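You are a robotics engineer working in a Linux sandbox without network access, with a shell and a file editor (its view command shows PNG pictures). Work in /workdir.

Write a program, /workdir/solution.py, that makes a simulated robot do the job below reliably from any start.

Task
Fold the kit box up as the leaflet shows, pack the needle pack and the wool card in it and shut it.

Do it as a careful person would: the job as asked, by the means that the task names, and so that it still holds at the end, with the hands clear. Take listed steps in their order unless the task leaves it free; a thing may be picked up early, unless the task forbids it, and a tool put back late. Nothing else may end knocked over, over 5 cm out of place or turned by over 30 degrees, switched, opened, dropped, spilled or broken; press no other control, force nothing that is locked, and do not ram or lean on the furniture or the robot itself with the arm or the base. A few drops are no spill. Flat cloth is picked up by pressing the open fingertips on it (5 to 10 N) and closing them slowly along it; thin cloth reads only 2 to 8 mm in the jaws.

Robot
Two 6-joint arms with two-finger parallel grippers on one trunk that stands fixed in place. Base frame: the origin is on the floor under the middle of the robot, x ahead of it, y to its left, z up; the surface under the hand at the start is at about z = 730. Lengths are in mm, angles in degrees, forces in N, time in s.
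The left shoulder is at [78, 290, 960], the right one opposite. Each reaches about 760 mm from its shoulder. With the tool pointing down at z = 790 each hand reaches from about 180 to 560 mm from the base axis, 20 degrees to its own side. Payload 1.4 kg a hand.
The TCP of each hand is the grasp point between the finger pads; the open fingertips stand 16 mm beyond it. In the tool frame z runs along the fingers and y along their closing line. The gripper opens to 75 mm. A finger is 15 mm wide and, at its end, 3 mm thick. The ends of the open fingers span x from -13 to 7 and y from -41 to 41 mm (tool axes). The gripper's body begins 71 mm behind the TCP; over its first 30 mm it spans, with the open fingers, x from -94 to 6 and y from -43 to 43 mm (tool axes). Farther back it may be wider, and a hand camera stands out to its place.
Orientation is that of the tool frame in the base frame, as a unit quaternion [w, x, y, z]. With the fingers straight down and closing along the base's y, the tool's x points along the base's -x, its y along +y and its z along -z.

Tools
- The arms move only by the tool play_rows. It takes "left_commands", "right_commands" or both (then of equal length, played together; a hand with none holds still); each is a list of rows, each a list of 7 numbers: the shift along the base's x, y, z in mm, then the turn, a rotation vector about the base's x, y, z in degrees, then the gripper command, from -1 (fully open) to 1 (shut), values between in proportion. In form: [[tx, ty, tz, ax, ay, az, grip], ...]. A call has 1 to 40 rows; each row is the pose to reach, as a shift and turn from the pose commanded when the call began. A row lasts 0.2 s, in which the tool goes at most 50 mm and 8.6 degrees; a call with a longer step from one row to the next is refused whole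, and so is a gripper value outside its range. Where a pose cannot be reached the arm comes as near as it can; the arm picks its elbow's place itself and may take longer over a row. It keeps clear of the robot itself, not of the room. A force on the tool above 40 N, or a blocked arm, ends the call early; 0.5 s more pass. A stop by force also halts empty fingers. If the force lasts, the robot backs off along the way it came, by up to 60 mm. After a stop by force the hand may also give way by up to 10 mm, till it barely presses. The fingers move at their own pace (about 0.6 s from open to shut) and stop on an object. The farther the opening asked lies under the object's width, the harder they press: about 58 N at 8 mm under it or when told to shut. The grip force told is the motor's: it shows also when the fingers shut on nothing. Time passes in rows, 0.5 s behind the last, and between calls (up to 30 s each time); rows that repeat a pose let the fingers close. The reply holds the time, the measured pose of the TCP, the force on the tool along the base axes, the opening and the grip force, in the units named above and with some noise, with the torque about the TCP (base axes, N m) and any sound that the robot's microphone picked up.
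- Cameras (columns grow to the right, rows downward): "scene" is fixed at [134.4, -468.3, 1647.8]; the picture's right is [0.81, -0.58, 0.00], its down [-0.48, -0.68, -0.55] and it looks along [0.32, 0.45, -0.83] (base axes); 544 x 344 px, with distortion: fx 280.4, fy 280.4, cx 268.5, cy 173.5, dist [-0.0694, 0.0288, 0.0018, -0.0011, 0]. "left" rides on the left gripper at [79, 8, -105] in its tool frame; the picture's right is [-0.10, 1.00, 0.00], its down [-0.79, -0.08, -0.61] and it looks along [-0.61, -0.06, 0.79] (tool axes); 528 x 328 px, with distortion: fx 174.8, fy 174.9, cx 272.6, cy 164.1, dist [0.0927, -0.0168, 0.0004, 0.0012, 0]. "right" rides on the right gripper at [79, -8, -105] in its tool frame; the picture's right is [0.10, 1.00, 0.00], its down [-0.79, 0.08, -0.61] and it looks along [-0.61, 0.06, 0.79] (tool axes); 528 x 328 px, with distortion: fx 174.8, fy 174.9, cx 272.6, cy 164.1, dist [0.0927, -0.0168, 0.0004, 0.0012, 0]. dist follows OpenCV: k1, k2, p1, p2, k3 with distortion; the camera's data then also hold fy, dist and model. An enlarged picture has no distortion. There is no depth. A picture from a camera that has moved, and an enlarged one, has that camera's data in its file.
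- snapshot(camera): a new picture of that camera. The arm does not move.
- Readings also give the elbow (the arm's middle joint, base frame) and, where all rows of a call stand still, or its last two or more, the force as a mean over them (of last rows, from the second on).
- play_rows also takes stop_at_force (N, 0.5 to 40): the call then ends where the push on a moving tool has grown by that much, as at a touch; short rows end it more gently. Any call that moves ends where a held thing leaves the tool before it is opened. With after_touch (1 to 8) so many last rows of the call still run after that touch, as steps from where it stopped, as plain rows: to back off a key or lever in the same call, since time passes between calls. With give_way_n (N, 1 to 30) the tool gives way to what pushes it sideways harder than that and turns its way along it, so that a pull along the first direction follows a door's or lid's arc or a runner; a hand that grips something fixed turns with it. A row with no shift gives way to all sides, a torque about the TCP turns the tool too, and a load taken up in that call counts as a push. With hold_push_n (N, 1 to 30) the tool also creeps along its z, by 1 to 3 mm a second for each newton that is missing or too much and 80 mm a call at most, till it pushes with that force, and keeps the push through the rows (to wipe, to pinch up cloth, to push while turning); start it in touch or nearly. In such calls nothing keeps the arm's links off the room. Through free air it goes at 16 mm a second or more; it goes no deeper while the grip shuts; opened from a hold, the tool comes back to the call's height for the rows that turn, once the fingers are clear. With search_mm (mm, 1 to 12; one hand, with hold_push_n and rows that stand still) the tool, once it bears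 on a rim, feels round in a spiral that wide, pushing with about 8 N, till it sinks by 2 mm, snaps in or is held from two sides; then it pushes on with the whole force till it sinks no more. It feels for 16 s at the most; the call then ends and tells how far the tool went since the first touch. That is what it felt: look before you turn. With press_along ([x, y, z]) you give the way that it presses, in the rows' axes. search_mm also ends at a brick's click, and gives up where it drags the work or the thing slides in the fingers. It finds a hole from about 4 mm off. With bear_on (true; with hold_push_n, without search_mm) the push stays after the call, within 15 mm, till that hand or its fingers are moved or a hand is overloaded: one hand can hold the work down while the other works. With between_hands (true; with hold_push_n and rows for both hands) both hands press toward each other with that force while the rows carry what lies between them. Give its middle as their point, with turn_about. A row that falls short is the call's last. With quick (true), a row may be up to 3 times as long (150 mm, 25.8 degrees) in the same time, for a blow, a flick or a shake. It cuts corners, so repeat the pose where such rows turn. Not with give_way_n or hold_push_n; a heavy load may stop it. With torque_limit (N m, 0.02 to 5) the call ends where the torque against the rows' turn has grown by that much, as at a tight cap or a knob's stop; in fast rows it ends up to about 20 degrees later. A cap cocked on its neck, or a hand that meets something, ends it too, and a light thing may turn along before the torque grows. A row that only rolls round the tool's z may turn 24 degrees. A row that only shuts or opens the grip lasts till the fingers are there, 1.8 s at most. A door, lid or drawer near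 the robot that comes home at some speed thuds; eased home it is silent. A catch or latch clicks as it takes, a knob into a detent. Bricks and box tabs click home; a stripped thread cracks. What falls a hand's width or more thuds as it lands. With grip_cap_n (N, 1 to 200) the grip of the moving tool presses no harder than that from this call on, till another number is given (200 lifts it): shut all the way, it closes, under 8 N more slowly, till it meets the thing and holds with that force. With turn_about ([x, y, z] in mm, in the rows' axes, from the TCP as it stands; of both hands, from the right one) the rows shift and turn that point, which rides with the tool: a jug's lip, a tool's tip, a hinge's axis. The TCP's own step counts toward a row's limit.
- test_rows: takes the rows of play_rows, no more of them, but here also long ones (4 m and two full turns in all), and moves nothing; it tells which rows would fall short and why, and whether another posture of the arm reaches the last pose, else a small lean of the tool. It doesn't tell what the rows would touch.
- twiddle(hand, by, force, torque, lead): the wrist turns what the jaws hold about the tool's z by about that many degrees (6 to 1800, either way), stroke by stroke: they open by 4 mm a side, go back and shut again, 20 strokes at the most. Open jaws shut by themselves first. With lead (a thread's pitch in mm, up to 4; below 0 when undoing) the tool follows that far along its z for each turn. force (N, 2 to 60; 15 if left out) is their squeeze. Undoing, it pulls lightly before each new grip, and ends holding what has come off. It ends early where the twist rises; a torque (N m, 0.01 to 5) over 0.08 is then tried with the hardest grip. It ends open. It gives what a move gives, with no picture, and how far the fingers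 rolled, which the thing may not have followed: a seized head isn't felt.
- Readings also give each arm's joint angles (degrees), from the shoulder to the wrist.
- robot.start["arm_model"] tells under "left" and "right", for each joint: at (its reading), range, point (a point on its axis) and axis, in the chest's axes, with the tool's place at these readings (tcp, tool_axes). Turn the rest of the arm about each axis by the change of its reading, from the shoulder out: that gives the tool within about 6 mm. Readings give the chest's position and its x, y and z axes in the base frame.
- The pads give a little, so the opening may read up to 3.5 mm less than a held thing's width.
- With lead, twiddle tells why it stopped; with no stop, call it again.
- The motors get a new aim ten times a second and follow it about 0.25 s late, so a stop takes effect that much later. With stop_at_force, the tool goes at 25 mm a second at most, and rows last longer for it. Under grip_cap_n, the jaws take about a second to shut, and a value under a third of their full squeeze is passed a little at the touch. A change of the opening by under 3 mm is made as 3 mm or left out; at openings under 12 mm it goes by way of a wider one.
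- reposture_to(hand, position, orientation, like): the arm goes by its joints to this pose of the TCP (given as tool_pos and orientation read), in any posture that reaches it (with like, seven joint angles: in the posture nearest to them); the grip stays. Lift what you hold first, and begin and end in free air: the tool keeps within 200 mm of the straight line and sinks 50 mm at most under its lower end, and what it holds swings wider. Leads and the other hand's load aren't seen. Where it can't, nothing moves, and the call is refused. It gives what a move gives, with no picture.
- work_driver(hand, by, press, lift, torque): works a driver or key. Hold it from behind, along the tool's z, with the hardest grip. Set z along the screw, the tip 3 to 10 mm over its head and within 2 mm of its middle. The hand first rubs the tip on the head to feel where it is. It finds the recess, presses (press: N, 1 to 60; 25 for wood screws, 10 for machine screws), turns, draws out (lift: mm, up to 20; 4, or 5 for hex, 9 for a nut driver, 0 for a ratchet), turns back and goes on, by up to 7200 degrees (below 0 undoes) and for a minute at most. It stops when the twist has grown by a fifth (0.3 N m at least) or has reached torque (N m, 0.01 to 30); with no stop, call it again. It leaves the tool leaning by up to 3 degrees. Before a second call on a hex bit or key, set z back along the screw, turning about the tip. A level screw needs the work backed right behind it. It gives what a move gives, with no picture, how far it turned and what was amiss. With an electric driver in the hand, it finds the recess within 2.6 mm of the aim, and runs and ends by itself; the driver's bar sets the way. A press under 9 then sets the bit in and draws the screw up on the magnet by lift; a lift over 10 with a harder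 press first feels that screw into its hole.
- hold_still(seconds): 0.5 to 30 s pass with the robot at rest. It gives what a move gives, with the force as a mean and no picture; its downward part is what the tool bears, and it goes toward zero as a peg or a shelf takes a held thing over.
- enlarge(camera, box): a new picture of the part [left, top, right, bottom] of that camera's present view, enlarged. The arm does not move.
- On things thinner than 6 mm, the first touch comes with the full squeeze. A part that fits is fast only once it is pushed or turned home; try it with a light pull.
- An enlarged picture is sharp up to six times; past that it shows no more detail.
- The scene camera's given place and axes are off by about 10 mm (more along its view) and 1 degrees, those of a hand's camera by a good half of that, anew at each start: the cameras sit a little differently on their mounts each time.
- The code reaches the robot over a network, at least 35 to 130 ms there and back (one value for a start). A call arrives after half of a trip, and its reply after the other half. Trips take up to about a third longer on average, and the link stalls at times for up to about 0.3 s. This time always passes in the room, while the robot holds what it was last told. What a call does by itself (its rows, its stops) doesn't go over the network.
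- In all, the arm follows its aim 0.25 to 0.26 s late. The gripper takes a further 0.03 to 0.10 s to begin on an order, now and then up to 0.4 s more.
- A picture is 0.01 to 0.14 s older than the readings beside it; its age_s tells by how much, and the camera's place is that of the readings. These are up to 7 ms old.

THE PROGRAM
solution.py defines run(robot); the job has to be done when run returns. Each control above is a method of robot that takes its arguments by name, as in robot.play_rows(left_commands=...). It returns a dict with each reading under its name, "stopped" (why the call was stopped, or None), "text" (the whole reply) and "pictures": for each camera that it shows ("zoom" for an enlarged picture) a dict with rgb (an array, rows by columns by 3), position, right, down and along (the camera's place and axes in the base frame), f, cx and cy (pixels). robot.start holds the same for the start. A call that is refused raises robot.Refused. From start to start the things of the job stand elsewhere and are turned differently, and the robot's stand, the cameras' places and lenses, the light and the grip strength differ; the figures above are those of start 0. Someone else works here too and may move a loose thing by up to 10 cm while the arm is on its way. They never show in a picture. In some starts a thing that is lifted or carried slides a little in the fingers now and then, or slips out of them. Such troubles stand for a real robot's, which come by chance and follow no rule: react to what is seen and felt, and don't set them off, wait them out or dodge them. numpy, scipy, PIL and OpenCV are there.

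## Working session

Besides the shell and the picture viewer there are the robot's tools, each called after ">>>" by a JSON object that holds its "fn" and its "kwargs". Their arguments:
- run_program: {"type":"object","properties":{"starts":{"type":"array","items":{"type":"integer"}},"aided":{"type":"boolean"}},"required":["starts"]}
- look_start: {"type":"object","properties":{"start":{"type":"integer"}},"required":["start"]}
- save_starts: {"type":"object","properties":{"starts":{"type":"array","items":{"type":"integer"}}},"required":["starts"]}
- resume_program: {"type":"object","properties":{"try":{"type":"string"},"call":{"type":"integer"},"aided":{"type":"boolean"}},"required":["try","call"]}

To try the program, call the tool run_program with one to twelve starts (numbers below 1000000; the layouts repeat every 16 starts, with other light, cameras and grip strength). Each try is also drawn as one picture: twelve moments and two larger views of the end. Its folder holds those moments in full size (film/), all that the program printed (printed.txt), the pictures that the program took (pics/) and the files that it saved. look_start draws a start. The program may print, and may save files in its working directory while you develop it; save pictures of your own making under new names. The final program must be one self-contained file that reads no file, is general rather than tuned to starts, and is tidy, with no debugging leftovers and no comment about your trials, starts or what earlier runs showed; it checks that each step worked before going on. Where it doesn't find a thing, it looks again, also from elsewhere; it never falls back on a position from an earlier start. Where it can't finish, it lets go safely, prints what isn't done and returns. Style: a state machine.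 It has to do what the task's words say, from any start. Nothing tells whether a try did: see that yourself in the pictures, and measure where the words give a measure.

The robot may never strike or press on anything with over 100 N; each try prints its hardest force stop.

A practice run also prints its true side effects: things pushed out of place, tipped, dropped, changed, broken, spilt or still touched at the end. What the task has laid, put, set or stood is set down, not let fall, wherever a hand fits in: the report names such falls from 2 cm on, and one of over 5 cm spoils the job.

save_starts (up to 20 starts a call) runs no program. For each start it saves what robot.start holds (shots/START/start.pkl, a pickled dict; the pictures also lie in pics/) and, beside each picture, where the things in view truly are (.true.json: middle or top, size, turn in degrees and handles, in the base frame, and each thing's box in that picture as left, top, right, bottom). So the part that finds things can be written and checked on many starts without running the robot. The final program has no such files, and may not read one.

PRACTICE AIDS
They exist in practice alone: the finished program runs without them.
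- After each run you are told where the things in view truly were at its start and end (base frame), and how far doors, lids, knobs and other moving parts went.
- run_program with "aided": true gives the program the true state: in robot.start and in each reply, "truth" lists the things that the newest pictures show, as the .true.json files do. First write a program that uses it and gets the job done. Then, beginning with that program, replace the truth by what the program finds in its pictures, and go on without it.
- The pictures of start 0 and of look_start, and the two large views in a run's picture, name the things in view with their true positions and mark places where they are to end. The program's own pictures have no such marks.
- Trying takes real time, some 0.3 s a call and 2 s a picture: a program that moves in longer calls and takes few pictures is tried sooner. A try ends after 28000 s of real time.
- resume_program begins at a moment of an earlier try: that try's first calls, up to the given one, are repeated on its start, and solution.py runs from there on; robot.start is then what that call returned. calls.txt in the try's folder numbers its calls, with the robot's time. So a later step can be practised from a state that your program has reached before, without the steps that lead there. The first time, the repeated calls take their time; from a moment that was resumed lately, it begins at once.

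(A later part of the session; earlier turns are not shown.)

>>> {"fn": "run_program", "kwargs": {"starts": [136,137,138,139,140,141,142,143,144,145,146,147]}}

```text
start 136: the program ran to its end; ended at 2285 s after 1155 calls; force stops 0; side effects: none; picture: runs/115_start136/film.png
truly, at the start (base frame, mm): kit box middle [512.0, 70.0, 731.0], turned -173.0 degrees; needle pack middle [659.0, -326.0, 740.0], turned 150.0 degrees; kit box inside top [512.0, 68.0, 733.0], turned -173.0 degrees; wool card middle [578.0, 352.0, 739.0], turned -74.0 degrees; kit box right front ear middle [388.0, 159.0, 731.0], turned to -0.0 degrees (shut 90.0, open 0.0); kit box right side middle [400.0, 57.0, 731.0], turned to -0.0 degrees (shut 90.0, open 0.0); kit box front wall middle [500.0, 171.0, 731.0], turned to -0.0 degrees (shut 90.0, open 0.0); kit box wall top middle [496.0, 200.0, 731.0], turned to -0.0 degrees (shut 90.0, open 0.0); kit box inner wall middle [493.0, 228.0, 731.0], turned to -0.0 degrees (shut 90.0, open 0.0); kit box right back ear middle [412.0, -44.0, 731.0], turned to 0.0 degrees (shut 90.0, open 0.0); kit box back wall middle [523.0, -32.0, 731.0], turned to -0.0 degrees (shut 90.0, open 0.0); kit box left front ear middle [611.0, 185.0, 731.0], turned to -0.0 degrees (shut 90.0, open 0.0); kit box left side middle [623.0, 83.0, 731.0], turned to -0.0 degrees (shut 90.0, open 0.0); kit box right lid wing middle [434.0, -143.0, 731.0], turned to 0.0 degrees (shut 90.0, open 0.0); kit box left back ear middle [635.0, -18.0, 731.0], turned to 0.0 degrees (shut 90.0, open 0.0); kit box lid middle [535.0, -128.0, 731.0], turned to 0.0 degrees (shut 90.0, open 0.0)
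truly, at the end (base frame, mm): kit box inside top [458.0, 11.0, 733.0], turned 178.0 degrees
truly, parts that move: kit box right front ear turns from 90 (shut) to 0 (open) degrees: -0 at the start, -48.7 to 157.4 on the way, 89.6 at the end; kit box right side turns from 90 (shut) to 0 (open) degrees: -0 at the start, -0 to 155 on the way, 89.8 at the end; kit box front wall turns from 90 (shut) to 0 (open) degrees: -0 at the start, -1.6 to 90.7 on the way, 89.4 at the end; kit box wall top turns from 90 (shut) to 0 (open) degrees: -0 at the start, -1.2 to 97.8 on the way, 90.3 at the end; kit box inner wall turns from 90 (shut) to 0 (open) degrees: -0 at the start, -0 to 110.7 on the way, 88.9 at the end; kit box right back ear turns from 90 (shut) to 0 (open) degrees: 0 at the start, -49 to 162.8 on the way, 89.5 at the end; kit box back wall turns from 90 (shut) to 0 (open) degrees: -0 at the start, -4 to 90.6 on the way, 87.7 at the end; kit box left front ear turns from 90 (shut) to 0 (open) degrees: -0 at the start, -25.1 to 156.2 on the way, 89.6 at the end
While folding the sides up: the robot stopped a move.
While folding the sides up: the robot stopped a move.
The box is folded, packed and shut.

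start 137: the program ran to its end; ended at 2509 s after 1260 calls; force stops 0; side effects: none; picture: runs/115_start137/film.png
truly, at the start (base frame, mm): kit box middle [368.0, 71.0, 731.0], turned 35.0 degrees; needle pack middle [400.0, -234.0, 740.0], turned -7.0 degrees; kit box inside top [367.0, 72.0, 733.0], turned 35.0 degrees; wool card middle [466.0, 472.0, 739.0], turned 154.0 degrees; kit box right lid wing middle [334.0, 295.0, 731.0], turned to 0.0 degrees (shut 90.0, open 0.0); kit box lid middle [253.0, 234.0, 731.0], turned to 0.0 degrees (shut 90.0, open 0.0); kit box back wall middle [309.0, 154.0, 731.0], turned to 0.0 degrees (shut 90.0, open 0.0); kit box right back ear middle [401.0, 218.0, 731.0], turned to 0.0 degrees (shut 90.0, open 0.0); kit box lid flap middle [200.0, 309.0, 731.0], turned to 0.0 degrees (shut 90.0, open 0.0); kit box left lid wing middle [168.0, 178.0, 731.0], turned to 0.0 degrees (shut 90.0, open 0.0); kit box left side middle [276.0, 6.0, 731.0], turned to -0.0 degrees (shut 90.0, open 0.0); kit box left front ear middle [335.0, -78.0, 731.0], turned to -0.0 degrees (shut 90.0, open 0.0); kit box left back ear middle [217.0, 89.0, 731.0], turned to 0.0 degrees (shut 90.0, open 0.0); kit box right side middle [459.0, 135.0, 731.0], turned to 0.0 degrees (shut 90.0, open 0.0); kit box front wall middle [427.0, -13.0, 731.0], turned to -0.0 degrees (shut 90.0, open 0.0); kit box wall top middle [443.0, -36.0, 731.0], turned to 0.0 degrees (shut 90.0, open 0.0)
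truly, at the end (base frame, mm): kit box middle [399.0, -27.0, 731.0], turned 3.0 degrees; needle pack middle [396.0, 12.0, 743.0], turned 1.0 degrees; kit box inside top [399.0, -26.0, 733.0], turned 3.0 degrees; wool card middle [402.0, -43.0, 742.0], turned -178.0 degrees; thread reel middle [477.0, -490.0, 751.0], turned -90.0 degrees; yellow t-shirt middle [365.0, -760.0, 732.0], its own corners (two of the hem, then the upper outer ends) [[183.0, -895.0, 732.0], [183.0, -626.0, 735.0], [453.0, -551.0, 733.0], [453.0, -969.0, 733.0]], the middle of its top edge [526.0, -760.0, 732.0], 100% lying open; kit box wall top middle [402.0, -101.0, 783.0], turned to 89.2 degrees (shut 90.0, open 0.0)
truly, parts that move: kit box right lid wing turns from 90 (shut) to 0 (open) degrees: 0 at the start, 0 to 152.2 on the way, 88 at the end; kit box lid turns from 90 (shut) to 0 (open) degrees: 0 at the start, -0.4 to 94.9 on the way, 94.8 at the end; kit box back wall turns from 90 (shut) to 0 (open) degrees: 0 at the start, -2.9 to 90.6 on the way, 87.8 at the end; kit box right back ear turns from 90 (shut) to 0 (open) degrees: 0 at the start, -33.9 to 161 on the way, 89.7 at the end; kit box lid flap turns from 90 (shut) to 0 (open) degrees: 0 at the start, -11.2 to 116.2 on the way, 84.9 at the end; kit box left lid wing turns from 90 (shut) to 0 (open) degrees: 0 at the start, 0 to 161.5 on the way, 92.3 at the end; kit box left side turns from 90 (shut) to 0 (open) degrees: -0 at the start, -0 to 152.5 on the way, 89.7 at the end; kit box left front ear turns from 90 (shut) to 0 (open) degrees: -0 at the start, -40.9 to 156.8 on the way, 89.6 at the end
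While folding the sides up: the robot stopped a move.
While folding the wings and the flap of the lid: the robot stopped a move.
The box is folded, packed and shut.

start 138: the program ran to its end; ended at 2621 s after 1342 calls; force stops 3, the hardest at 40 N; side effects: none; picture: runs/115_start138/film.png
truly, at the start (base frame, mm): kit box middle [463.0, -15.0, 731.0], turned -11.0 degrees; needle pack middle [587.0, -294.0, 740.0], turned -75.0 degrees; kit box inside top [463.0, -14.0, 733.0], turned -11.0 degrees; wool card middle [600.0, 351.0, 739.0], turned -35.0 degrees; thread reel middle [627.0, -590.0, 751.0], turned -90.0 degrees; kit box lid flap middle [521.0, 271.0, 731.0], turned to 0.0 degrees (shut 90.0, open 0.0); kit box left lid wing middle [404.0, 203.0, 731.0], turned to 0.0 degrees (shut 90.0, open 0.0); kit box inner wall middle [431.0, -172.0, 731.0], turned to -0.0 degrees (shut 90.0, open 0.0); yellow t-shirt middle [515.0, -860.0, 732.0], its own corners (two of the hem, then the upper outer ends) [[333.0, -995.0, 732.0], [333.0, -726.0, 735.0], [603.0, -651.0, 733.0], [603.0, -1069.0, 733.0]], the middle of its top edge [676.0, -860.0, 732.0], 100% lying open; kit box lid middle [502.0, 180.0, 731.0], turned to 0.0 degrees (shut 90.0, open 0.0)
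truly, at the end (base frame, mm): kit box middle [412.0, -64.0, 731.0], turned 2.0 degrees; needle pack middle [411.0, -32.0, 743.0], turned 1.0 degrees; kit box inside top [411.0, -62.0, 733.0], turned 2.0 degrees; wool card middle [407.0, -83.0, 742.0], turned 2.0 degrees; kit box left front ear middle [357.0, -139.0, 757.0], turned to 89.6 degrees (shut 90.0, open 0.0); kit box wall top middle [414.0, -137.0, 782.0], turned to 91.7 degrees (shut 90.0, open 0.0); kit box front wall middle [415.0, -141.0, 757.0], turned to 89.4 degrees (shut 90.0, open 0.0); kit box inner wall middle [414.0, -133.0, 757.0], turned to 87.5 degrees (shut 90.0, open 0.0); kit box lid flap middle [414.0, -129.0, 757.0], turned to 85.7 degrees (shut 90.0, open 0.0)
truly, parts that move: kit box lid flap turns from 90 (shut) to 0 (open) degrees: 0 at the start, -12.2 to 146.4 on the way, 85.7 at the end; kit box left lid wing turns from 90 (shut) to 0 (open) degrees: 0 at the start, 0 to 163 on the way, 94.1 at the end; kit box inner wall turns from 90 (shut) to 0 (open) degrees: -0 at the start, -0 to 110.2 on the way, 87.5 at the end; kit box lid turns from 90 (shut) to 0 (open) degrees: 0 at the start, -0.6 to 95 on the way, 94.1 at the end; kit box left back ear turns from 90 (shut) to 0 (open) degrees: 0 at the start, -49.3 to 162.1 on the way, 89.5 at the end; kit box left side turns from 90 (shut) to 0 (open) degrees: -0 at the start, -0 to 155.1 on the way, 89.7 at the end; kit box back wall turns from 90 (shut) to 0 (open) degrees: -0 at the start, -2.1 to 90.6 on the way, 87.7 at the end; kit box left front ear turns from 90 (shut) to 0 (open) degrees: -0 at the start, -49 to 156.3 on the way, 89.6 at the end
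While folding the sides up: the robot stopped a move.
While folding the sides up: the robot stopped a move.
While folding the sides up: the robot stopped a move.
While folding the wings and the flap of the lid: the robot stopped a move.
While folding the wings and the flap of the lid: the robot stopped a move.
The box is folded, packed and shut.

start 139: the program ran to its end; ended at 2517 s after 1254 calls; force stops 0; side effects: none; picture: runs/115_start139/film.png
truly, at the start (base frame, mm): kit box middle [416.0, -19.0, 731.0], turned 19.0 degrees; needle pack middle [476.0, -303.0, 740.0], turned 166.0 degrees; kit box inside top [415.0, -17.0, 733.0], turned 19.0 degrees; wool card middle [447.0, 360.0, 739.0], turned -44.0 degrees; kit box lid middle [350.0, 169.0, 731.0], turned to 0.0 degrees (shut 90.0, open 0.0); kit box left front ear middle [344.0, -153.0, 731.0], turned to -0.0 degrees (shut 90.0, open 0.0); kit box left side middle [310.0, -56.0, 731.0], turned to -0.0 degrees (shut 90.0, open 0.0); kit box lid flap middle [319.0, 256.0, 731.0], turned to 0.0 degrees (shut 90.0, open 0.0); kit box right lid wing middle [445.0, 206.0, 731.0], turned to 0.0 degrees (shut 90.0, open 0.0); kit box back wall middle [382.0, 77.0, 731.0], turned to -0.0 degrees (shut 90.0, open 0.0); kit box left lid wing middle [253.0, 138.0, 731.0], turned to 0.0 degrees (shut 90.0, open 0.0); kit box front wall middle [450.0, -116.0, 731.0], turned to -0.0 degrees (shut 90.0, open 0.0); kit box right back ear middle [488.0, 114.0, 731.0], turned to 0.0 degrees (shut 90.0, open 0.0); kit box wall top middle [459.0, -143.0, 731.0], turned to -0.0 degrees (shut 90.0, open 0.0); kit box left back ear middle [276.0, 40.0, 731.0], turned to 0.0 degrees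 (shut 90.0, open 0.0); kit box inner wall middle [469.0, -170.0, 731.0], turned to -0.0 degrees (shut 90.0, open 0.0)
truly, at the end (base frame, mm): kit box middle [410.0, -33.0, 731.0], turned 2.0 degrees; needle pack middle [408.0, 6.0, 743.0], turned -180.0 degrees; kit box inside top [410.0, -32.0, 733.0], turned 2.0 degrees; wool card middle [412.0, -49.0, 742.0], turned 1.0 degrees; yellow t-shirt middle [415.0, -810.0, 732.0], its own corners (two of the hem, then the upper outer ends) [[233.0, -945.0, 732.0], [233.0, -676.0, 735.0], [503.0, -601.0, 733.0], [503.0, -1019.0, 733.0]], the middle of its top edge [576.0, -810.0, 732.0], 100% lying open; kit box left front ear middle [355.0, -108.0, 757.0], turned to 89.6 degrees (shut 90.0, open 0.0)
truly, parts that move: kit box lid turns from 90 (shut) to 0 (open) degrees: 0 at the start, -3.5 to 94.9 on the way, 94.9 at the end; kit box left front ear turns from 90 (shut) to 0 (open) degrees: -0 at the start, -46 to 157 on the way, 89.6 at the end; kit box left side turns from 90 (shut) to 0 (open) degrees: -0 at the start, -0 to 154.1 on the way, 89.7 at the end; kit box lid flap turns from 90 (shut) to 0 (open) degrees: 0 at the start, -11.1 to 128.4 on the way, 84.9 at the end; kit box right lid wing turns from 90 (shut) to 0 (open) degrees: 0 at the start, 0 to 149.1 on the way, 88 at the end; kit box back wall turns from 90 (shut) to 0 (open) degrees: -0 at the start, -1.5 to 90.6 on the way, 87.8 at the end; kit box left lid wing turns from 90 (shut) to 0 (open) degrees: 0 at the start, 0 to 166.5 on the way, 96.5 at the end; kit box front wall turns from 90 (shut) to 0 (open) degrees: -0 at the start, -3.1 to 90.6 on the way, 89.4 at the end
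While folding the sides up: the robot stopped a move.
While folding the wings and the flap of the lid: the robot stopped a move.
While folding the wings and the flap of the lid: the robot stopped a move.
While folding the wings and the flap of the lid: the robot stopped a move.
While folding the wings and the flap of the lid: the robot stopped a move.
The box is folded, packed and shut.

start 140: the program ran to its end; ended at 2302 s after 1178 calls; force stops 2, the hardest at 40 N; side effects: none; picture: runs/115_start140/film.png
truly, at the start (base frame, mm): kit box middle [426.0, 23.0, 731.0], turned 11.0 degrees; needle pack middle [486.0, -282.0, 740.0], turned 149.0 degrees; kit box inside top [426.0, 24.0, 733.0], turned 11.0 degrees; wool card middle [454.0, 383.0, 739.0], turned 6.0 degrees; kit box left front ear middle [336.0, -99.0, 731.0], turned to -0.0 degrees (shut 90.0, open 0.0); kit box lid middle [388.0, 218.0, 731.0], turned to 0.0 degrees (shut 90.0, open 0.0); kit box left lid wing middle [288.0, 202.0, 731.0], turned to 0.0 degrees (shut 90.0, open 0.0); kit box back wall middle [406.0, 123.0, 731.0], turned to -0.0 degrees (shut 90.0, open 0.0); kit box left side middle [316.0, 1.0, 731.0], turned to -0.0 degrees (shut 90.0, open 0.0); kit box left back ear middle [296.0, 101.0, 731.0], turned to 0.0 degrees (shut 90.0, open 0.0); kit box lid flap middle [370.0, 309.0, 731.0], turned to 0.0 degrees (shut 90.0, open 0.0); kit box front wall middle [445.0, -78.0, 731.0], turned to -0.0 degrees (shut 90.0, open 0.0); kit box wall top middle [451.0, -106.0, 731.0], turned to -0.0 degrees (shut 90.0, open 0.0); kit box inner wall middle [456.0, -134.0, 731.0], turned to -0.0 degrees (shut 90.0, open 0.0); kit box right lid wing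 middle [487.0, 241.0, 731.0], turned to 0.0 degrees (shut 90.0, open 0.0); kit box right back ear middle [516.0, 144.0, 731.0], turned to 0.0 degrees (shut 90.0, open 0.0)
truly, at the end (base frame, mm): kit box middle [403.0, -39.0, 731.0], turned 3.0 degrees; needle pack middle [396.0, 1.0, 743.0], turned -178.0 degrees; kit box inside top [403.0, -37.0, 733.0], turned 3.0 degrees; wool card middle [411.0, -55.0, 742.0], turned 3.0 degrees; kit box left front ear middle [349.0, -115.0, 757.0], turned to 89.6 degrees (shut 90.0, open 0.0); kit box wall top middle [406.0, -112.0, 783.0], turned to 89.7 degrees (shut 90.0, open 0.0); kit box front wall middle [406.0, -116.0, 757.0], turned to 89.4 degrees (shut 90.0, open 0.0)
truly, parts that move: kit box left front ear turns from 90 (shut) to 0 (open) degrees: -0 at the start, -50.7 to 157.3 on the way, 89.6 at the end; kit box lid turns from 90 (shut) to 0 (open) degrees: 0 at the start, -0.7 to 94.7 on the way, 94.7 at the end; kit box left lid wing turns from 90 (shut) to 0 (open) degrees: 0 at the start, 0 to 164.2 on the way, 94.3 at the end; kit box back wall turns from 90 (shut) to 0 (open) degrees: -0 at the start, -2.1 to 90.6 on the way, 87.7 at the end; kit box left side turns from 90 (shut) to 0 (open) degrees: -0 at the start, -0 to 155.7 on the way, 89.7 at the end; kit box left back ear turns from 90 (shut) to 0 (open) degrees: 0 at the start, -51 to 162.9 on the way, 89.5 at the end; kit box lid flap turns from 90 (shut) to 0 (open) degrees: 0 at the start, -9.3 to 123.4 on the way, 85 at the end; kit box front wall turns from 90 (shut) to 0 (open) degrees: -0 at the start, -4.3 to 90.6 on the way, 89.4 at the end
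While folding the sides up: the robot stopped a move.
While folding the wings and the flap of the lid: the robot stopped a move.
The box is folded, packed and shut.

start 141: the program ran to its end; ended at 2436 s after 1238 calls; force stops 0; side effects: none; picture: runs/115_start141/film.png
truly, at the start (base frame, mm): kit box middle [437.0, -40.0, 731.0], turned -7.0 degrees; needle pack middle [436.0, -327.0, 740.0], turned -57.0 degrees; kit box inside top [438.0, -38.0, 733.0], turned -7.0 degrees; wool card middle [612.0, 381.0, 739.0], turned -78.0 degrees; thread reel middle [527.0, -590.0, 751.0], turned -90.0 degrees; kit box lid flap middle [471.0, 250.0, 731.0], turned to 0.0 degrees (shut 90.0, open 0.0); kit box left lid wing middle [360.0, 173.0, 731.0], turned to 0.0 degrees (shut 90.0, open 0.0); kit box inner wall middle [419.0, -198.0, 731.0], turned to -0.0 degrees (shut 90.0, open 0.0); yellow t-shirt middle [415.0, -860.0, 732.0], its own corners (two of the hem, then the upper outer ends) [[233.0, -995.0, 732.0], [233.0, -726.0, 735.0], [503.0, -651.0, 733.0], [503.0, -1069.0, 733.0]], the middle of its top edge [576.0, -860.0, 732.0], 100% lying open; kit box wall top middle [422.0, -170.0, 731.0], turned to -0.0 degrees (shut 90.0, open 0.0); kit box lid middle [460.0, 158.0, 731.0], turned to 0.0 degrees (shut 90.0, open 0.0)
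truly, at the end (base frame, mm): kit box middle [400.0, -21.0, 731.0], turned 1.0 degrees; needle pack middle [397.0, 14.0, 743.0], turned 1.0 degrees; kit box inside top [400.0, -19.0, 733.0], turned 1.0 degrees; wool card middle [402.0, -45.0, 742.0], turned -179.0 degrees; thread reel middle [527.0, -590.0, 751.0], turned -90.0 degrees; kit box left front ear middle [344.0, -95.0, 757.0], turned to 89.6 degrees (shut 90.0, open 0.0); kit box wall top middle [402.0, -94.0, 783.0], turned to 89.0 degrees (shut 90.0, open 0.0)
truly, parts that move: kit box lid flap turns from 90 (shut) to 0 (open) degrees: 0 at the start, -11.4 to 122.7 on the way, 86.4 at the end; kit box left lid wing turns from 90 (shut) to 0 (open) degrees: 0 at the start, 0 to 163.6 on the way, 95 at the end; kit box inner wall turns from 90 (shut) to 0 (open) degrees: -0 at the start, -0 to 111.2 on the way, 90.2 at the end; kit box wall top turns from 90 (shut) to 0 (open) degrees: -0 at the start, -2.3 to 97.7 on the way, 89 at the end; kit box lid turns from 90 (shut) to 0 (open) degrees: 0 at the start, -2.2 to 93.8 on the way, 93.4 at the end; kit box left back ear turns from 90 (shut) to 0 (open) degrees: 0 at the start, -47.3 to 161.2 on the way, 91 at the end; kit box back wall turns from 90 (shut) to 0 (open) degrees: -0 at the start, -2.6 to 90.6 on the way, 87.7 at the end; kit box left side turns from 90 (shut) to 0 (open) degrees: -0 at the start, -0 to 154.2 on the way, 89.7 at the end
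While folding the sides up: the robot stopped a move.
While folding the sides up: the robot stopped a move.
While folding the wings and the flap of the lid: the robot stopped a move.
The box is folded, packed and shut.

start 142: the program ran to its end; ended at 2610 s after 1313 calls; force stops 1, the hardest at 40 N; side effects: none; picture: runs/115_start142/film.png
truly, at the start (base frame, mm): kit box middle [452.0, -86.0, 731.0], turned -27.0 degrees; needle pack middle [579.0, -345.0, 740.0], turned -76.0 degrees; kit box inside top [453.0, -85.0, 733.0], turned -27.0 degrees; wool card middle [528.0, 324.0, 739.0], turned 37.0 degrees; kit box left back ear middle [398.0, 55.0, 731.0], turned to 0.0 degrees (shut 90.0, open 0.0); kit box left lid wing middle [453.0, 140.0, 731.0], turned to 0.0 degrees (shut 90.0, open 0.0); kit box left side middle [352.0, -36.0, 731.0], turned to 0.0 degrees (shut 90.0, open 0.0); kit box back wall middle [498.0, 5.0, 731.0], turned to -0.0 degrees (shut 90.0, open 0.0); kit box lid middle [542.0, 92.0, 731.0], turned to 0.0 degrees (shut 90.0, open 0.0); kit box inner wall middle [380.0, -229.0, 731.0], turned to -0.0 degrees (shut 90.0, open 0.0); kit box left front ear middle [306.0, -127.0, 731.0], turned to -0.0 degrees (shut 90.0, open 0.0); kit box lid flap middle [583.0, 174.0, 731.0], turned to 0.0 degrees (shut 90.0, open 0.0); kit box wall top middle [393.0, -203.0, 731.0], turned to -0.0 degrees (shut 90.0, open 0.0); kit box front wall middle [406.0, -177.0, 731.0], turned to -0.0 degrees (shut 90.0, open 0.0); kit box right front ear middle [506.0, -228.0, 731.0], turned to -0.0 degrees (shut 90.0, open 0.0); kit box right lid wing middle [634.0, 49.0, 731.0], turned to 0.0 degrees (shut 90.0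, open 0.0)
truly, at the end (base frame, mm): kit box middle [410.0, -16.0, 731.0], turned 3.0 degrees; needle pack middle [404.0, 20.0, 743.0], turned 3.0 degrees; kit box inside top [410.0, -14.0, 733.0], turned 3.0 degrees; wool card middle [420.0, -36.0, 742.0], turned 3.0 degrees; kit box left front ear middle [357.0, -93.0, 757.0], turned to 89.6 degrees (shut 90.0, open 0.0)
truly, parts that move: kit box left back ear turns from 90 (shut) to 0 (open) degrees: 0 at the start, -47 to 161.9 on the way, 90.6 at the end; kit box left lid wing turns from 90 (shut) to 0 (open) degrees: 0 at the start, 0 to 165.2 on the way, 93.5 at the end; kit box left side turns from 90 (shut) to 0 (open) degrees: 0 at the start, 0 to 154.3 on the way, 89.7 at the end; kit box back wall turns from 90 (shut) to 0 (open) degrees: -0 at the start, -4 to 90.6 on the way, 87.6 at the end; kit box lid turns from 90 (shut) to 0 (open) degrees: 0 at the start, -0.5 to 93.6 on the way, 92.4 at the end; kit box inner wall turns from 90 (shut) to 0 (open) degrees: -0 at the start, -0 to 106.7 on the way, 89.5 at the end; kit box left front ear turns from 90 (shut) to 0 (open) degrees: -0 at the start, -46.6 to 156.9 on the way, 89.6 at the end; kit box lid flap turns from 90 (shut) to 0 (open) degrees: 0 at the start, -10.8 to 150.9 on the way, 87.3 at the end
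While folding the sides up: the robot stopped a move.
While folding the sides up: the robot stopped a move.
While folding the sides up: the robot stopped a move.
While folding the sides up: the robot stopped a move.
While folding the wings and the flap of the lid: the robot stopped a move.
The box is folded, packed and shut.

start 143: the program ran to its end; ended at 2349 s after 1148 calls; force stops 0; side effects: none; picture: runs/115_start143/film.png
truly, at the start (base frame, mm): kit box middle [443.0, 50.0, 731.0], turned -23.0 degrees; needle pack middle [490.0, -221.0, 740.0], turned -45.0 degrees; kit box inside top [443.0, 52.0, 733.0], turned -23.0 degrees; wool card middle [515.0, 435.0, 739.0], turned -1.0 degrees; thread reel middle [577.0, -490.0, 751.0], turned -90.0 degrees; yellow t-shirt middle [466.0, -760.0, 732.0], its own corners (two of the hem, then the upper outer ends) [[283.0, -895.0, 732.0], [284.0, -626.0, 735.0], [553.0, -551.0, 733.0], [553.0, -969.0, 733.0]], the middle of its top edge [626.0, -760.0, 732.0], 100% lying open; kit box left lid wing middle [427.0, 276.0, 731.0], turned to 0.0 degrees (shut 90.0, open 0.0); kit box lid flap middle [556.0, 319.0, 731.0], turned to 0.0 degrees (shut 90.0, open 0.0); kit box left back ear middle [379.0, 187.0, 731.0], turned to 0.0 degrees (shut 90.0, open 0.0); kit box inner wall middle [381.0, -97.0, 731.0], turned to -0.0 degrees (shut 90.0, open 0.0); kit box lid middle [520.0, 234.0, 731.0], turned to 0.0 degrees (shut 90.0, open 0.0)
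truly, at the end (base frame, mm): kit box middle [408.0, -28.0, 731.0], turned 3.0 degrees; needle pack middle [409.0, 10.0, 743.0], turned 4.0 degrees; kit box inside top [408.0, -26.0, 733.0], turned 3.0 degrees; wool card middle [404.0, -47.0, 742.0], turned 3.0 degrees; yellow t-shirt middle [466.0, -760.0, 732.0], its own corners (two of the hem, then the upper outer ends) [[283.0, -895.0, 732.0], [284.0, -626.0, 735.0], [553.0, -551.0, 733.0], [553.0, -969.0, 733.0]], the middle of its top edge [626.0, -760.0, 732.0], 100% lying open; kit box left front ear middle [355.0, -104.0, 757.0], turned to 89.6 degrees (shut 90.0, open 0.0); kit box wall top middle [412.0, -101.0, 783.0], turned to 90.5 degrees (shut 90.0, open 0.0)
truly, parts that move: kit box left lid wing turns from 90 (shut) to 0 (open) degrees: 0 at the start, 0 to 152 on the way, 88.2 at the end; kit box lid flap turns from 90 (shut) to 0 (open) degrees: 0 at the start, -11.8 to 119.3 on the way, 84.8 at the end; kit box left back ear turns from 90 (shut) to 0 (open) degrees: 0 at the start, -45.1 to 161.4 on the way, 89.5 at the end; kit box inner wall turns from 90 (shut) to 0 (open) degrees: -0 at the start, -0 to 108.4 on the way, 88.7 at the end; kit box lid turns from 90 (shut) to 0 (open) degrees: 0 at the start, -0.5 to 95 on the way, 94.9 at the end; kit box left side turns from 90 (shut) to 0 (open) degrees: -0 at the start, -0 to 153.7 on the way, 90.1 at the end; kit box left front ear turns from 90 (shut) to 0 (open) degrees: -0 at the start, -44.8 to 156.9 on the way, 89.6 at the end; kit box back wall turns from 90 (shut) to 0 (open) degrees: -0 at the start, -2.8 to 90.6 on the way, 87.7 at the end
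The box is folded, packed and shut.

start 144: the program ran to its end; ended at 2500 s after 1306 calls; force stops 2, the hardest at 59 N; side effects: none; picture: runs/115_start144/film.png
truly, at the start (base frame, mm): kit box middle [518.0, 38.0, 731.0], turned 3.0 degrees; needle pack middle [576.0, -267.0, 740.0], turned -43.0 degrees; kit box inside top [518.0, 39.0, 733.0], turned 3.0 degrees; wool card middle [592.0, 423.0, 739.0], turned 131.0 degrees; kit box left front ear middle [412.0, -71.0, 731.0], turned to -0.0 degrees (shut 90.0, open 0.0); kit box left side middle [406.0, 32.0, 731.0], turned to -0.0 degrees (shut 90.0, open 0.0); kit box wall top middle [525.0, -93.0, 731.0], turned to -0.0 degrees (shut 90.0, open 0.0); kit box front wall middle [523.0, -65.0, 731.0], turned to -0.0 degrees (shut 90.0, open 0.0); kit box inner wall middle [526.0, -122.0, 731.0], turned to -0.0 degrees (shut 90.0, open 0.0); kit box left back ear middle [401.0, 133.0, 731.0], turned to 0.0 degrees (shut 90.0, open 0.0); kit box back wall middle [513.0, 140.0, 731.0], turned to -0.0 degrees (shut 90.0, open 0.0); kit box right front ear middle [635.0, -59.0, 731.0], turned to -0.0 degrees (shut 90.0, open 0.0); kit box left lid wing middle [406.0, 235.0, 731.0], turned to 0.0 degrees (shut 90.0, open 0.0); kit box lid flap middle [503.0, 329.0, 731.0], turned to 0.0 degrees (shut 90.0, open 0.0); kit box right side middle [630.0, 43.0, 731.0], turned to -0.0 degrees (shut 90.0, open 0.0)
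truly, at the end (base frame, mm): kit box middle [416.0, -34.0, 731.0], turned 1.0 degrees; needle pack middle [416.0, 7.0, 743.0], turned -1.0 degrees; kit box inside top [416.0, -32.0, 733.0], turned 1.0 degrees; wool card middle [423.0, -48.0, 742.0], turned -178.0 degrees; kit box left front ear middle [360.0, -108.0, 757.0], turned to 89.6 degrees (shut 90.0, open 0.0); kit box wall top middle [417.0, -107.0, 783.0], turned to 90.1 degrees (shut 90.0, open 0.0)
truly, parts that move: kit box left front ear turns from 90 (shut) to 0 (open) degrees: -0 at the start, -44.2 to 157 on the way, 89.6 at the end; kit box left side turns from 90 (shut) to 0 (open) degrees: -0 at the start, -0 to 153.5 on the way, 89.7 at the end; kit box wall top turns from 90 (shut) to 0 (open) degrees: -0 at the start, -2 to 97.6 on the way, 90.1 at the end; kit box front wall turns from 90 (shut) to 0 (open) degrees: -0 at the start, -2 to 90.6 on the way, 89.4 at the end; kit box inner wall turns from 90 (shut) to 0 (open) degrees: -0 at the start, -0.2 to 109.8 on the way, 89.1 at the end; kit box left back ear turns from 90 (shut) to 0 (open) degrees: 0 at the start, -44.5 to 162.5 on the way, 90 at the end; kit box back wall turns from 90 (shut) to 0 (open) degrees: -0 at the start, -1 to 90.6 on the way, 87.7 at the end; kit box right front ear turns from 90 (shut) to 0 (open) degrees: -0 at the start, -33 to 157.2 on the way, 89.6 at the end
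While folding the sides up: the robot stopped a move.
While folding the sides up: the robot stopped a move.
While folding the sides up: the robot stopped a move.
While folding the wings and the flap of the lid: the robot stopped a move.
While folding the wings and the flap of the lid: the robot stopped a move.
While folding the wings and the flap of the lid: the robot stopped a move.
The box is folded, packed and shut.

start 145: the program ran to its end; ended at 2195 s after 1128 calls; force stops 0; side effects: none; picture: runs/115_start145/film.png
truly, at the start (base frame, mm): kit box middle [404.0, 8.0, 731.0], turned 32.0 degrees; needle pack middle [506.0, -290.0, 740.0], turned -146.0 degrees; kit box inside top [403.0, 10.0, 733.0], turned 32.0 degrees; wool card middle [445.0, 330.0, 739.0], turned -92.0 degrees; kit box lid middle [299.0, 177.0, 731.0], turned to 0.0 degrees (shut 90.0, open 0.0); kit box back wall middle [350.0, 95.0, 731.0], turned to 0.0 degrees (shut 90.0, open 0.0); kit box left lid wing middle [211.0, 127.0, 731.0], turned to 0.0 degrees (shut 90.0, open 0.0); kit box left back ear middle [255.0, 35.0, 731.0], turned to 0.0 degrees (shut 90.0, open 0.0); kit box lid flap middle [250.0, 256.0, 731.0], turned to 0.0 degrees (shut 90.0, open 0.0); kit box right lid wing middle [383.0, 234.0, 731.0], turned to 0.0 degrees (shut 90.0, open 0.0); thread reel middle [527.0, -540.0, 751.0], turned -90.0 degrees; kit box right back ear middle [445.0, 154.0, 731.0], turned to 0.0 degrees (shut 90.0, open 0.0); kit box left side middle [309.0, -51.0, 731.0], turned to -0.0 degrees (shut 90.0, open 0.0); kit box right side middle [499.0, 67.0, 731.0], turned to 0.0 degrees (shut 90.0, open 0.0); kit box front wall middle [458.0, -79.0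, 731.0], turned to -0.0 degrees (shut 90.0, open 0.0); kit box left front ear middle [363.0, -138.0, 731.0], turned to -0.0 degrees (shut 90.0, open 0.0)
truly, at the end (base frame, mm): kit box middle [405.0, -43.0, 731.0], turned 4.0 degrees; needle pack middle [404.0, -6.0, 743.0], turned -177.0 degrees; wool card middle [404.0, -62.0, 742.0], turned 4.0 degrees; thread reel middle [527.0, -540.0, 751.0], turned -90.0 degrees; kit box left front ear middle [353.0, -120.0, 757.0], turned to 89.6 degrees (shut 90.0, open 0.0); kit box wall top middle [410.0, -117.0, 783.0], turned to 88.5 degrees (shut 90.0, open 0.0); yellow t-shirt middle [415.0, -810.0, 732.0], its own corners (two of the hem, then the upper outer ends) [[233.0, -945.0, 732.0], [233.0, -676.0, 735.0], [503.0, -601.0, 733.0], [503.0, -1019.0, 733.0]], the middle of its top edge [576.0, -810.0, 732.0], 100% lying open; kit box front wall middle [410.0, -120.0, 757.0], turned to 89.4 degrees (shut 90.0, open 0.0); kit box lid flap middle [410.0, -108.0, 763.0], turned to 87.7 degrees (shut 90.0, open 0.0)
truly, parts that move: kit box lid turns from 90 (shut) to 0 (open) degrees: 0 at the start, -0.6 to 94.4 on the way, 91.9 at the end; kit box back wall turns from 90 (shut) to 0 (open) degrees: 0 at the start, -3.3 to 90.6 on the way, 87.6 at the end; kit box left lid wing turns from 90 (shut) to 0 (open) degrees: 0 at the start, 0 to 167.4 on the way, 95.4 at the end; kit box left back ear turns from 90 (shut) to 0 (open) degrees: 0 at the start, -50 to 162.2 on the way, 90.4 at the end; kit box lid flap turns from 90 (shut) to 0 (open) degrees: 0 at the start, -11.4 to 131.7 on the way, 87.7 at the end; kit box right lid wing turns from 90 (shut) to 0 (open) degrees: 0 at the start, 0 to 168 on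 the way, 95.4 at the end; kit box right back ear turns from 90 (shut) to 0 (open) degrees: 0 at the start, -35.8 to 159.4 on the way, 90.4 at the end; kit box left side turns from 90 (shut) to 0 (open) degrees: -0 at the start, -0 to 155.3 on the way, 89.7 at the end
The box is folded, packed and shut.

start 146: the program ran to its end; ended at 2322 s after 1164 calls; force stops 0; side effects: none; picture: runs/115_start146/film.png
truly, at the start (base frame, mm): kit box middle [402.0, -105.0, 731.0], turned 17.0 degrees; needle pack middle [501.0, -377.0, 740.0], turned -116.0 degrees; kit box inside top [402.0, -104.0, 733.0], turned 17.0 degrees; wool card middle [514.0, 271.0, 739.0], turned -162.0 degrees; thread reel middle [527.0, -640.0, 751.0], turned -90.0 degrees; kit box lid flap middle [315.0, 173.0, 731.0], turned to 0.0 degrees (shut 90.0, open 0.0); kit box left front ear middle [326.0, -237.0, 731.0], turned to -0.0 degrees (shut 90.0, open 0.0); kit box inner wall middle [450.0, -258.0, 731.0], turned to -0.0 degrees (shut 90.0, open 0.0); kit box right lid wing middle [438.0, 118.0, 731.0], turned to 0.0 degrees (shut 90.0, open 0.0); yellow t-shirt middle [415.0, -910.0, 732.0], its own corners (two of the hem, then the upper outer ends) [[233.0, -1045.0, 732.0], [233.0, -776.0, 735.0], [503.0, -701.0, 733.0], [503.0, -1119.0, 733.0]], the middle of its top edge [576.0, -910.0, 732.0], 100% lying open; kit box lid middle [343.0, 85.0, 731.0], turned to 0.0 degrees (shut 90.0, open 0.0); kit box wall top middle [442.0, -230.0, 731.0], turned to -0.0 degrees (shut 90.0, open 0.0); kit box left lid wing middle [245.0, 57.0, 731.0], turned to 0.0 degrees (shut 90.0, open 0.0); kit box front wall middle [433.0, -203.0, 731.0], turned to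 -0.0 degrees (shut 90.0, open 0.0)
truly, at the end (base frame, mm): kit box middle [405.0, -36.0, 731.0], turned 2.0 degrees; needle pack middle [405.0, -1.0, 743.0], turned 1.0 degrees; kit box inside top [405.0, -35.0, 733.0], turned 2.0 degrees; wool card middle [407.0, -58.0, 742.0], turned -179.0 degrees; thread reel middle [527.0, -640.0, 751.0], turned -90.0 degrees; kit box left front ear middle [350.0, -111.0, 757.0], turned to 89.6 degrees (shut 90.0, open 0.0); kit box wall top middle [407.0, -110.0, 783.0], turned to 89.7 degrees (shut 90.0, open 0.0)
truly, parts that move: kit box lid flap turns from 90 (shut) to 0 (open) degrees: 0 at the start, -9.7 to 150 on the way, 85.5 at the end; kit box left front ear turns from 90 (shut) to 0 (open) degrees: -0 at the start, -42 to 156.8 on the way, 89.6 at the end; kit box inner wall turns from 90 (shut) to 0 (open) degrees: -0 at the start, -0 to 109.5 on the way, 89.5 at the end; kit box right lid wing turns from 90 (shut) to 0 (open) degrees: 0 at the start, 0 to 149.3 on the way, 88 at the end; kit box lid turns from 90 (shut) to 0 (open) degrees: 0 at the start, -0.5 to 94.4 on the way, 94.4 at the end; kit box wall top turns from 90 (shut) to 0 (open) degrees: -0 at the start, -2 to 97.5 on the way, 89.7 at the end; kit box left lid wing turns from 90 (shut) to 0 (open) degrees: 0 at the start, 0 to 151.5 on the way, 88 at the end; kit box front wall turns from 90 (shut) to 0 (open) degrees: -0 at the start, -2 to 90.6 on the way, 89.4 at the end
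The box is folded, packed and shut.

start 147: the program ran to its end; ended at 2360 s after 1225 calls; force stops 1, the hardest at 40 N; side effects: none; picture: runs/115_start147/film.png
truly, at the start (base frame, mm): kit box middle [504.0, -41.0, 731.0], turned 141.0 degrees; needle pack middle [508.0, -380.0, 740.0], turned -32.0 degrees; kit box inside top [503.0, -42.0, 733.0], turned 141.0 degrees; wool card middle [542.0, 315.0, 739.0], turned 175.0 degrees; kit box right lid wing middle [298.0, -135.0, 731.0], turned to 0.0 degrees (shut 90.0, open 0.0); kit box lid middle [380.0, -196.0, 731.0], turned to 0.0 degrees (shut 90.0, open 0.0); kit box lid flap middle [322.0, -268.0, 731.0], turned to 0.0 degrees (shut 90.0, open 0.0); kit box right back ear middle [353.0, -50.0, 731.0], turned to 0.0 degrees (shut 90.0, open 0.0); kit box back wall middle [440.0, -121.0, 731.0], turned to 0.0 degrees (shut 90.0, open 0.0); kit box left lid wing middle [457.0, -262.0, 731.0], turned to 0.0 degrees (shut 90.0, open 0.0); kit box right side middle [417.0, 29.0, 731.0], turned to -0.0 degrees (shut 90.0, open 0.0); kit box left back ear middle [528.0, -190.0, 731.0], turned to 0.0 degrees (shut 90.0, open 0.0); kit box left side middle [592.0, -111.0, 731.0], turned to 0.0 degrees (shut 90.0, open 0.0); kit box right front ear middle [481.0, 109.0, 731.0], turned to -0.0 degrees (shut 90.0, open 0.0); kit box front wall middle [568.0, 39.0, 731.0], turned to -0.0 degrees (shut 90.0, open 0.0)
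truly, at the end (base frame, mm): kit box inside top [414.0, 18.0, 733.0], turned 178.0 degrees; thread reel middle [627.0, -590.0, 751.0], turned -90.0 degrees
truly, parts that move: kit box right lid wing turns from 90 (shut) to 0 (open) degrees: 0 at the start, 0 to 163.2 on the way, 94.2 at the end; kit box lid turns from 90 (shut) to 0 (open) degrees: 0 at the start, -0.6 to 94.9 on the way, 94.8 at the end; kit box lid flap turns from 90 (shut) to 0 (open) degrees: 0 at the start, -11.5 to 151.6 on the way, 84.9 at the end; kit box right back ear turns from 90 (shut) to 0 (open) degrees: 0 at the start, -46.6 to 160.8 on the way, 89.6 at the end; kit box back wall turns from 90 (shut) to 0 (open) degrees: 0 at the start, -2 to 90.6 on the way, 87.8 at the end; kit box left lid wing turns from 90 (shut) to 0 (open) degrees: 0 at the start, 0 to 148 on the way, 88 at the end; kit box right side turns from 90 (shut) to 0 (open) degrees: -0 at the start, -0 to 154.2 on the way, 89.7 at the end; kit box left back ear turns from 90 (shut) to 0 (open) degrees: 0 at the start, -32.6 to 161.1 on the way, 89.6 at the end
While folding the sides up: the robot stopped a move.
The box is folded, packed and shut.
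```

```bash
cd /workdir; python3 sm.py 115 | cut -c1-330
```

```text
115_start136 edge365 make_: sides:sli3,ls5,blk2,swes2,rs4 ears:sli2,fole4 front:iw2,pulf wall_:benw inner:clickclick,locf back_:lf2,rail rock_:lea lid_c:llw3,lea2,rlw5,lf3 rock_:lea3,llw pack:tra3,OUT shut:shul inspe: leave: | err [0. 0.] sd [0. 0.] q 0.74
    T 2 the robot stopped a move@sides:1961/stroke:1415/roll_over:1401
    END None #1155 t=2285.3 real=1082 
115_start137 edge150 make_:sho sides:sli5,rs4,blk,swes2,ls5 ears:sli2,fole4 front:iw3,pulf wall_:benw inner:clickclick,locf back_:lf2,rail rock_:lea lid_c:rlw4,blk,lea2,llw6,body,lf4 rock_:lea pack:tra2 shut:shul inspe: leave: | err [0. 0.] sd [0. 0.] q 0.83
    T 1 the robot stopped a move@sides:1961/stroke:1415/roll_over:1401
    T 1 the robot stopped a move@lid_creases:2062/stroke:1415/roll_over:1401
    END None #1260 t=2508.6 real=1190 
115_start138 edge310 make_: sides:sli4,rs6,F403,swes2,ls6 ears:sli2,fole4 front:iw2,pulf wall_:benw inner:clickclick,locf back_:lf3,lea,rail rock_:lea lid_c:lea5,rlw5,blk2,llw4,lf4 rock_:lea pack:tra2 shut:shul inspe: leave: | err [0. 0.] sd [0. 0.] q 0.75
    T 2 the robot stopped a move@sides:1961/stroke:1415/roll_over:1401
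    T 1 the robot stopped a move@sides:1958/arrange_for:1951/arrange:1941/slide:1360
    T 2 the robot stopped a move@lid_creases:2062/stroke:1415/roll_over:1401
    END None #1342 t=2621.4 real=1206 
115_start139 edge200 make_: sides:sli4,rs5,blk,swes2,ls5 ears:sli2,fole5 front:iw2,pulf wall_:benw inner:clickclick,locf back_:lf2,rail rock_:lea lid_c:rlw5,blk4,lea4,llw5,rail,lf4 rock_:lea pack:tra2 shut:shul inspe: leave: | err [0. 0.] sd [0. 0.] q 0.84
    T 1 the robot stopped a move@sides:1961/stroke:1415/roll_over:1401
    T 4 the robot stopped a move@lid_creases:2062/stroke:1415/roll_over:1401
    END None #1254 t=2516.7 real=1154 
115_start140 edge260 make_: sides:sli3,rs6,note,swes2,ls6,F40 ears:sli,fole4 front:sli,iw3,pulf wall_:benw inner:clickclick,locf back_:lf2,rail rock_:lea lid_c:rlw4,lea2,llw5,F40,lf3 rock_:lea pack:tra2 shut:shul inspe: leave: | err [0. 0.] sd [0. 0.] q 0.74
    T 1 the robot stopped a move@sides:1961/stroke:1415/roll_over:1401
    T 1 the robot stopped a move@lid_creases:2062/stroke:1415/roll_over:1401
    END None #1178 t=2301.8 real=1076 
115_start141 edge205 make_: sides:sli5,rs6,blk2,swes2,ls5 ears:sli2,fole4 front:iw3,pulf wall_:benw inner:clickclick,locf back_:lf2,rail rock_:lea lid_c:rlw4,blk,llw4,rail,lea2,lf4 rock_:lea pack:tra2 shut:shul inspe: leave: | err [0. 0.] sd [0. 0.] q 0.78
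    T 2 the robot stopped a move@sides:1961/stroke:1415/roll_over:1401
    T 1 the robot stopped a move@lid_creases:2062/stroke:1415/roll_over:1401
    END None #1238 t=2435.7 real=1165 
115_start142 edge295 make_:sho sides:sli6,rs6,blk3,swes2,ls7,F40 ears:sli2,fole4 front:iw3,pulf wall_:benw inner:clickclick,locf back_:lf2,rail rock_:lea lid_c:rlw4,blk,lea2,llw5,lf4 rock_:lea pack:tra2 shut:shul inspe: leave: | err [0. 0.] sd [0. 0.] q 0.77
    T 4 the robot stopped a move@sides:1961/stroke:1415/roll_over:1401
    T 1 the robot stopped a move@lid_creases:2062/stroke:1415/roll_over:1401
    END None #1313 t=2610.2 real=1223 
115_start143 edge250 make_:sho sides:sli3,rs4,swes2,ls5 ears:sli2,fole4 front:iw3,pulf wall_:benw inner:clickclick,locf back_:lf2,rail rock_:lea lid_c:lea2,rlw4,llw5,lf4 rock_:lea2 pack:tra2 shut:shul inspe: leave: | err [0. 0.] sd [0. 0.] q 0.85
    END None #1148 t=2349.0 real=1098 
115_start144 edge300 make_: sides:sli4,rs6,blk2,F40,swes2,ls5 ears:sli2,fole4 front:iw3,pulf wall_:benw2 inner:clickclick,locf back_:lf2,rail rock_:lea lid_c:lea5,rlw5,blk2,llw4,note,lf4 rock_:lea pack:tra2 shut:shul inspe: leave: | err [0. 0.] sd [0. 0.] q 0.78
    T 3 the robot stopped a move@sides:1961/stroke:1415/roll_over:1401
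    T 2 the robot stopped a move@lid_creases:2062/stroke:1415/roll_over:1401
    T 1 the robot stopped a move@lid_creases:2062/stroke:1417
    END None #1306 t=2500.2 real=1214 
115_start145 edge205 make_:sho sides:sli3,rs6,swes2,ls6 ears:sli2,fole4 front:iw3,pulf wall_:benw inner:clickclick,locf back_:lf2,rail rock_:lea lid_c:rlw4,llw4,lf3 rock_:lea pack:tra2 shut:shul inspe: leave: | err [0. 0.] sd [0. 0.] q 0.85
    END None #1128 t=2195.4 real=1060 
115_start146 edge205 make_:sho2 sides:sli4,rs5,swes2,ls5 ears:sli2,fole4 front:iw3,pulf wall_:benw inner:clickclick,locf back_:lf2,rail rock_:lea lid_c:rlw4,llw3,lea,lf4 rock_:lea pack:tra2 shut:shul inspe: leave: | err [0. 0.] sd [0. 0.] q 0.83
    END None #1164 t=2322.4 real=1084 
115_start147 edge310 make_: sides:body,sli4,ls5,swes2,rs6,F40 ears:sli,fole4 front:iw3,pulf wall_:benw inner:clickclick,locf back_:lf2,rail rock_:lea lid_c:lea3,llw4,rlw5,lf4 rock_:lea pack:tra2 shut:shul inspe: leave: | err [0. 0.] sd [0. 0.] q 0.85
    T 1 the robot stopped a move@sides:1961/stroke:1415/roll_over:1401
    END None #1225 t=2359.5 real=1116 
```

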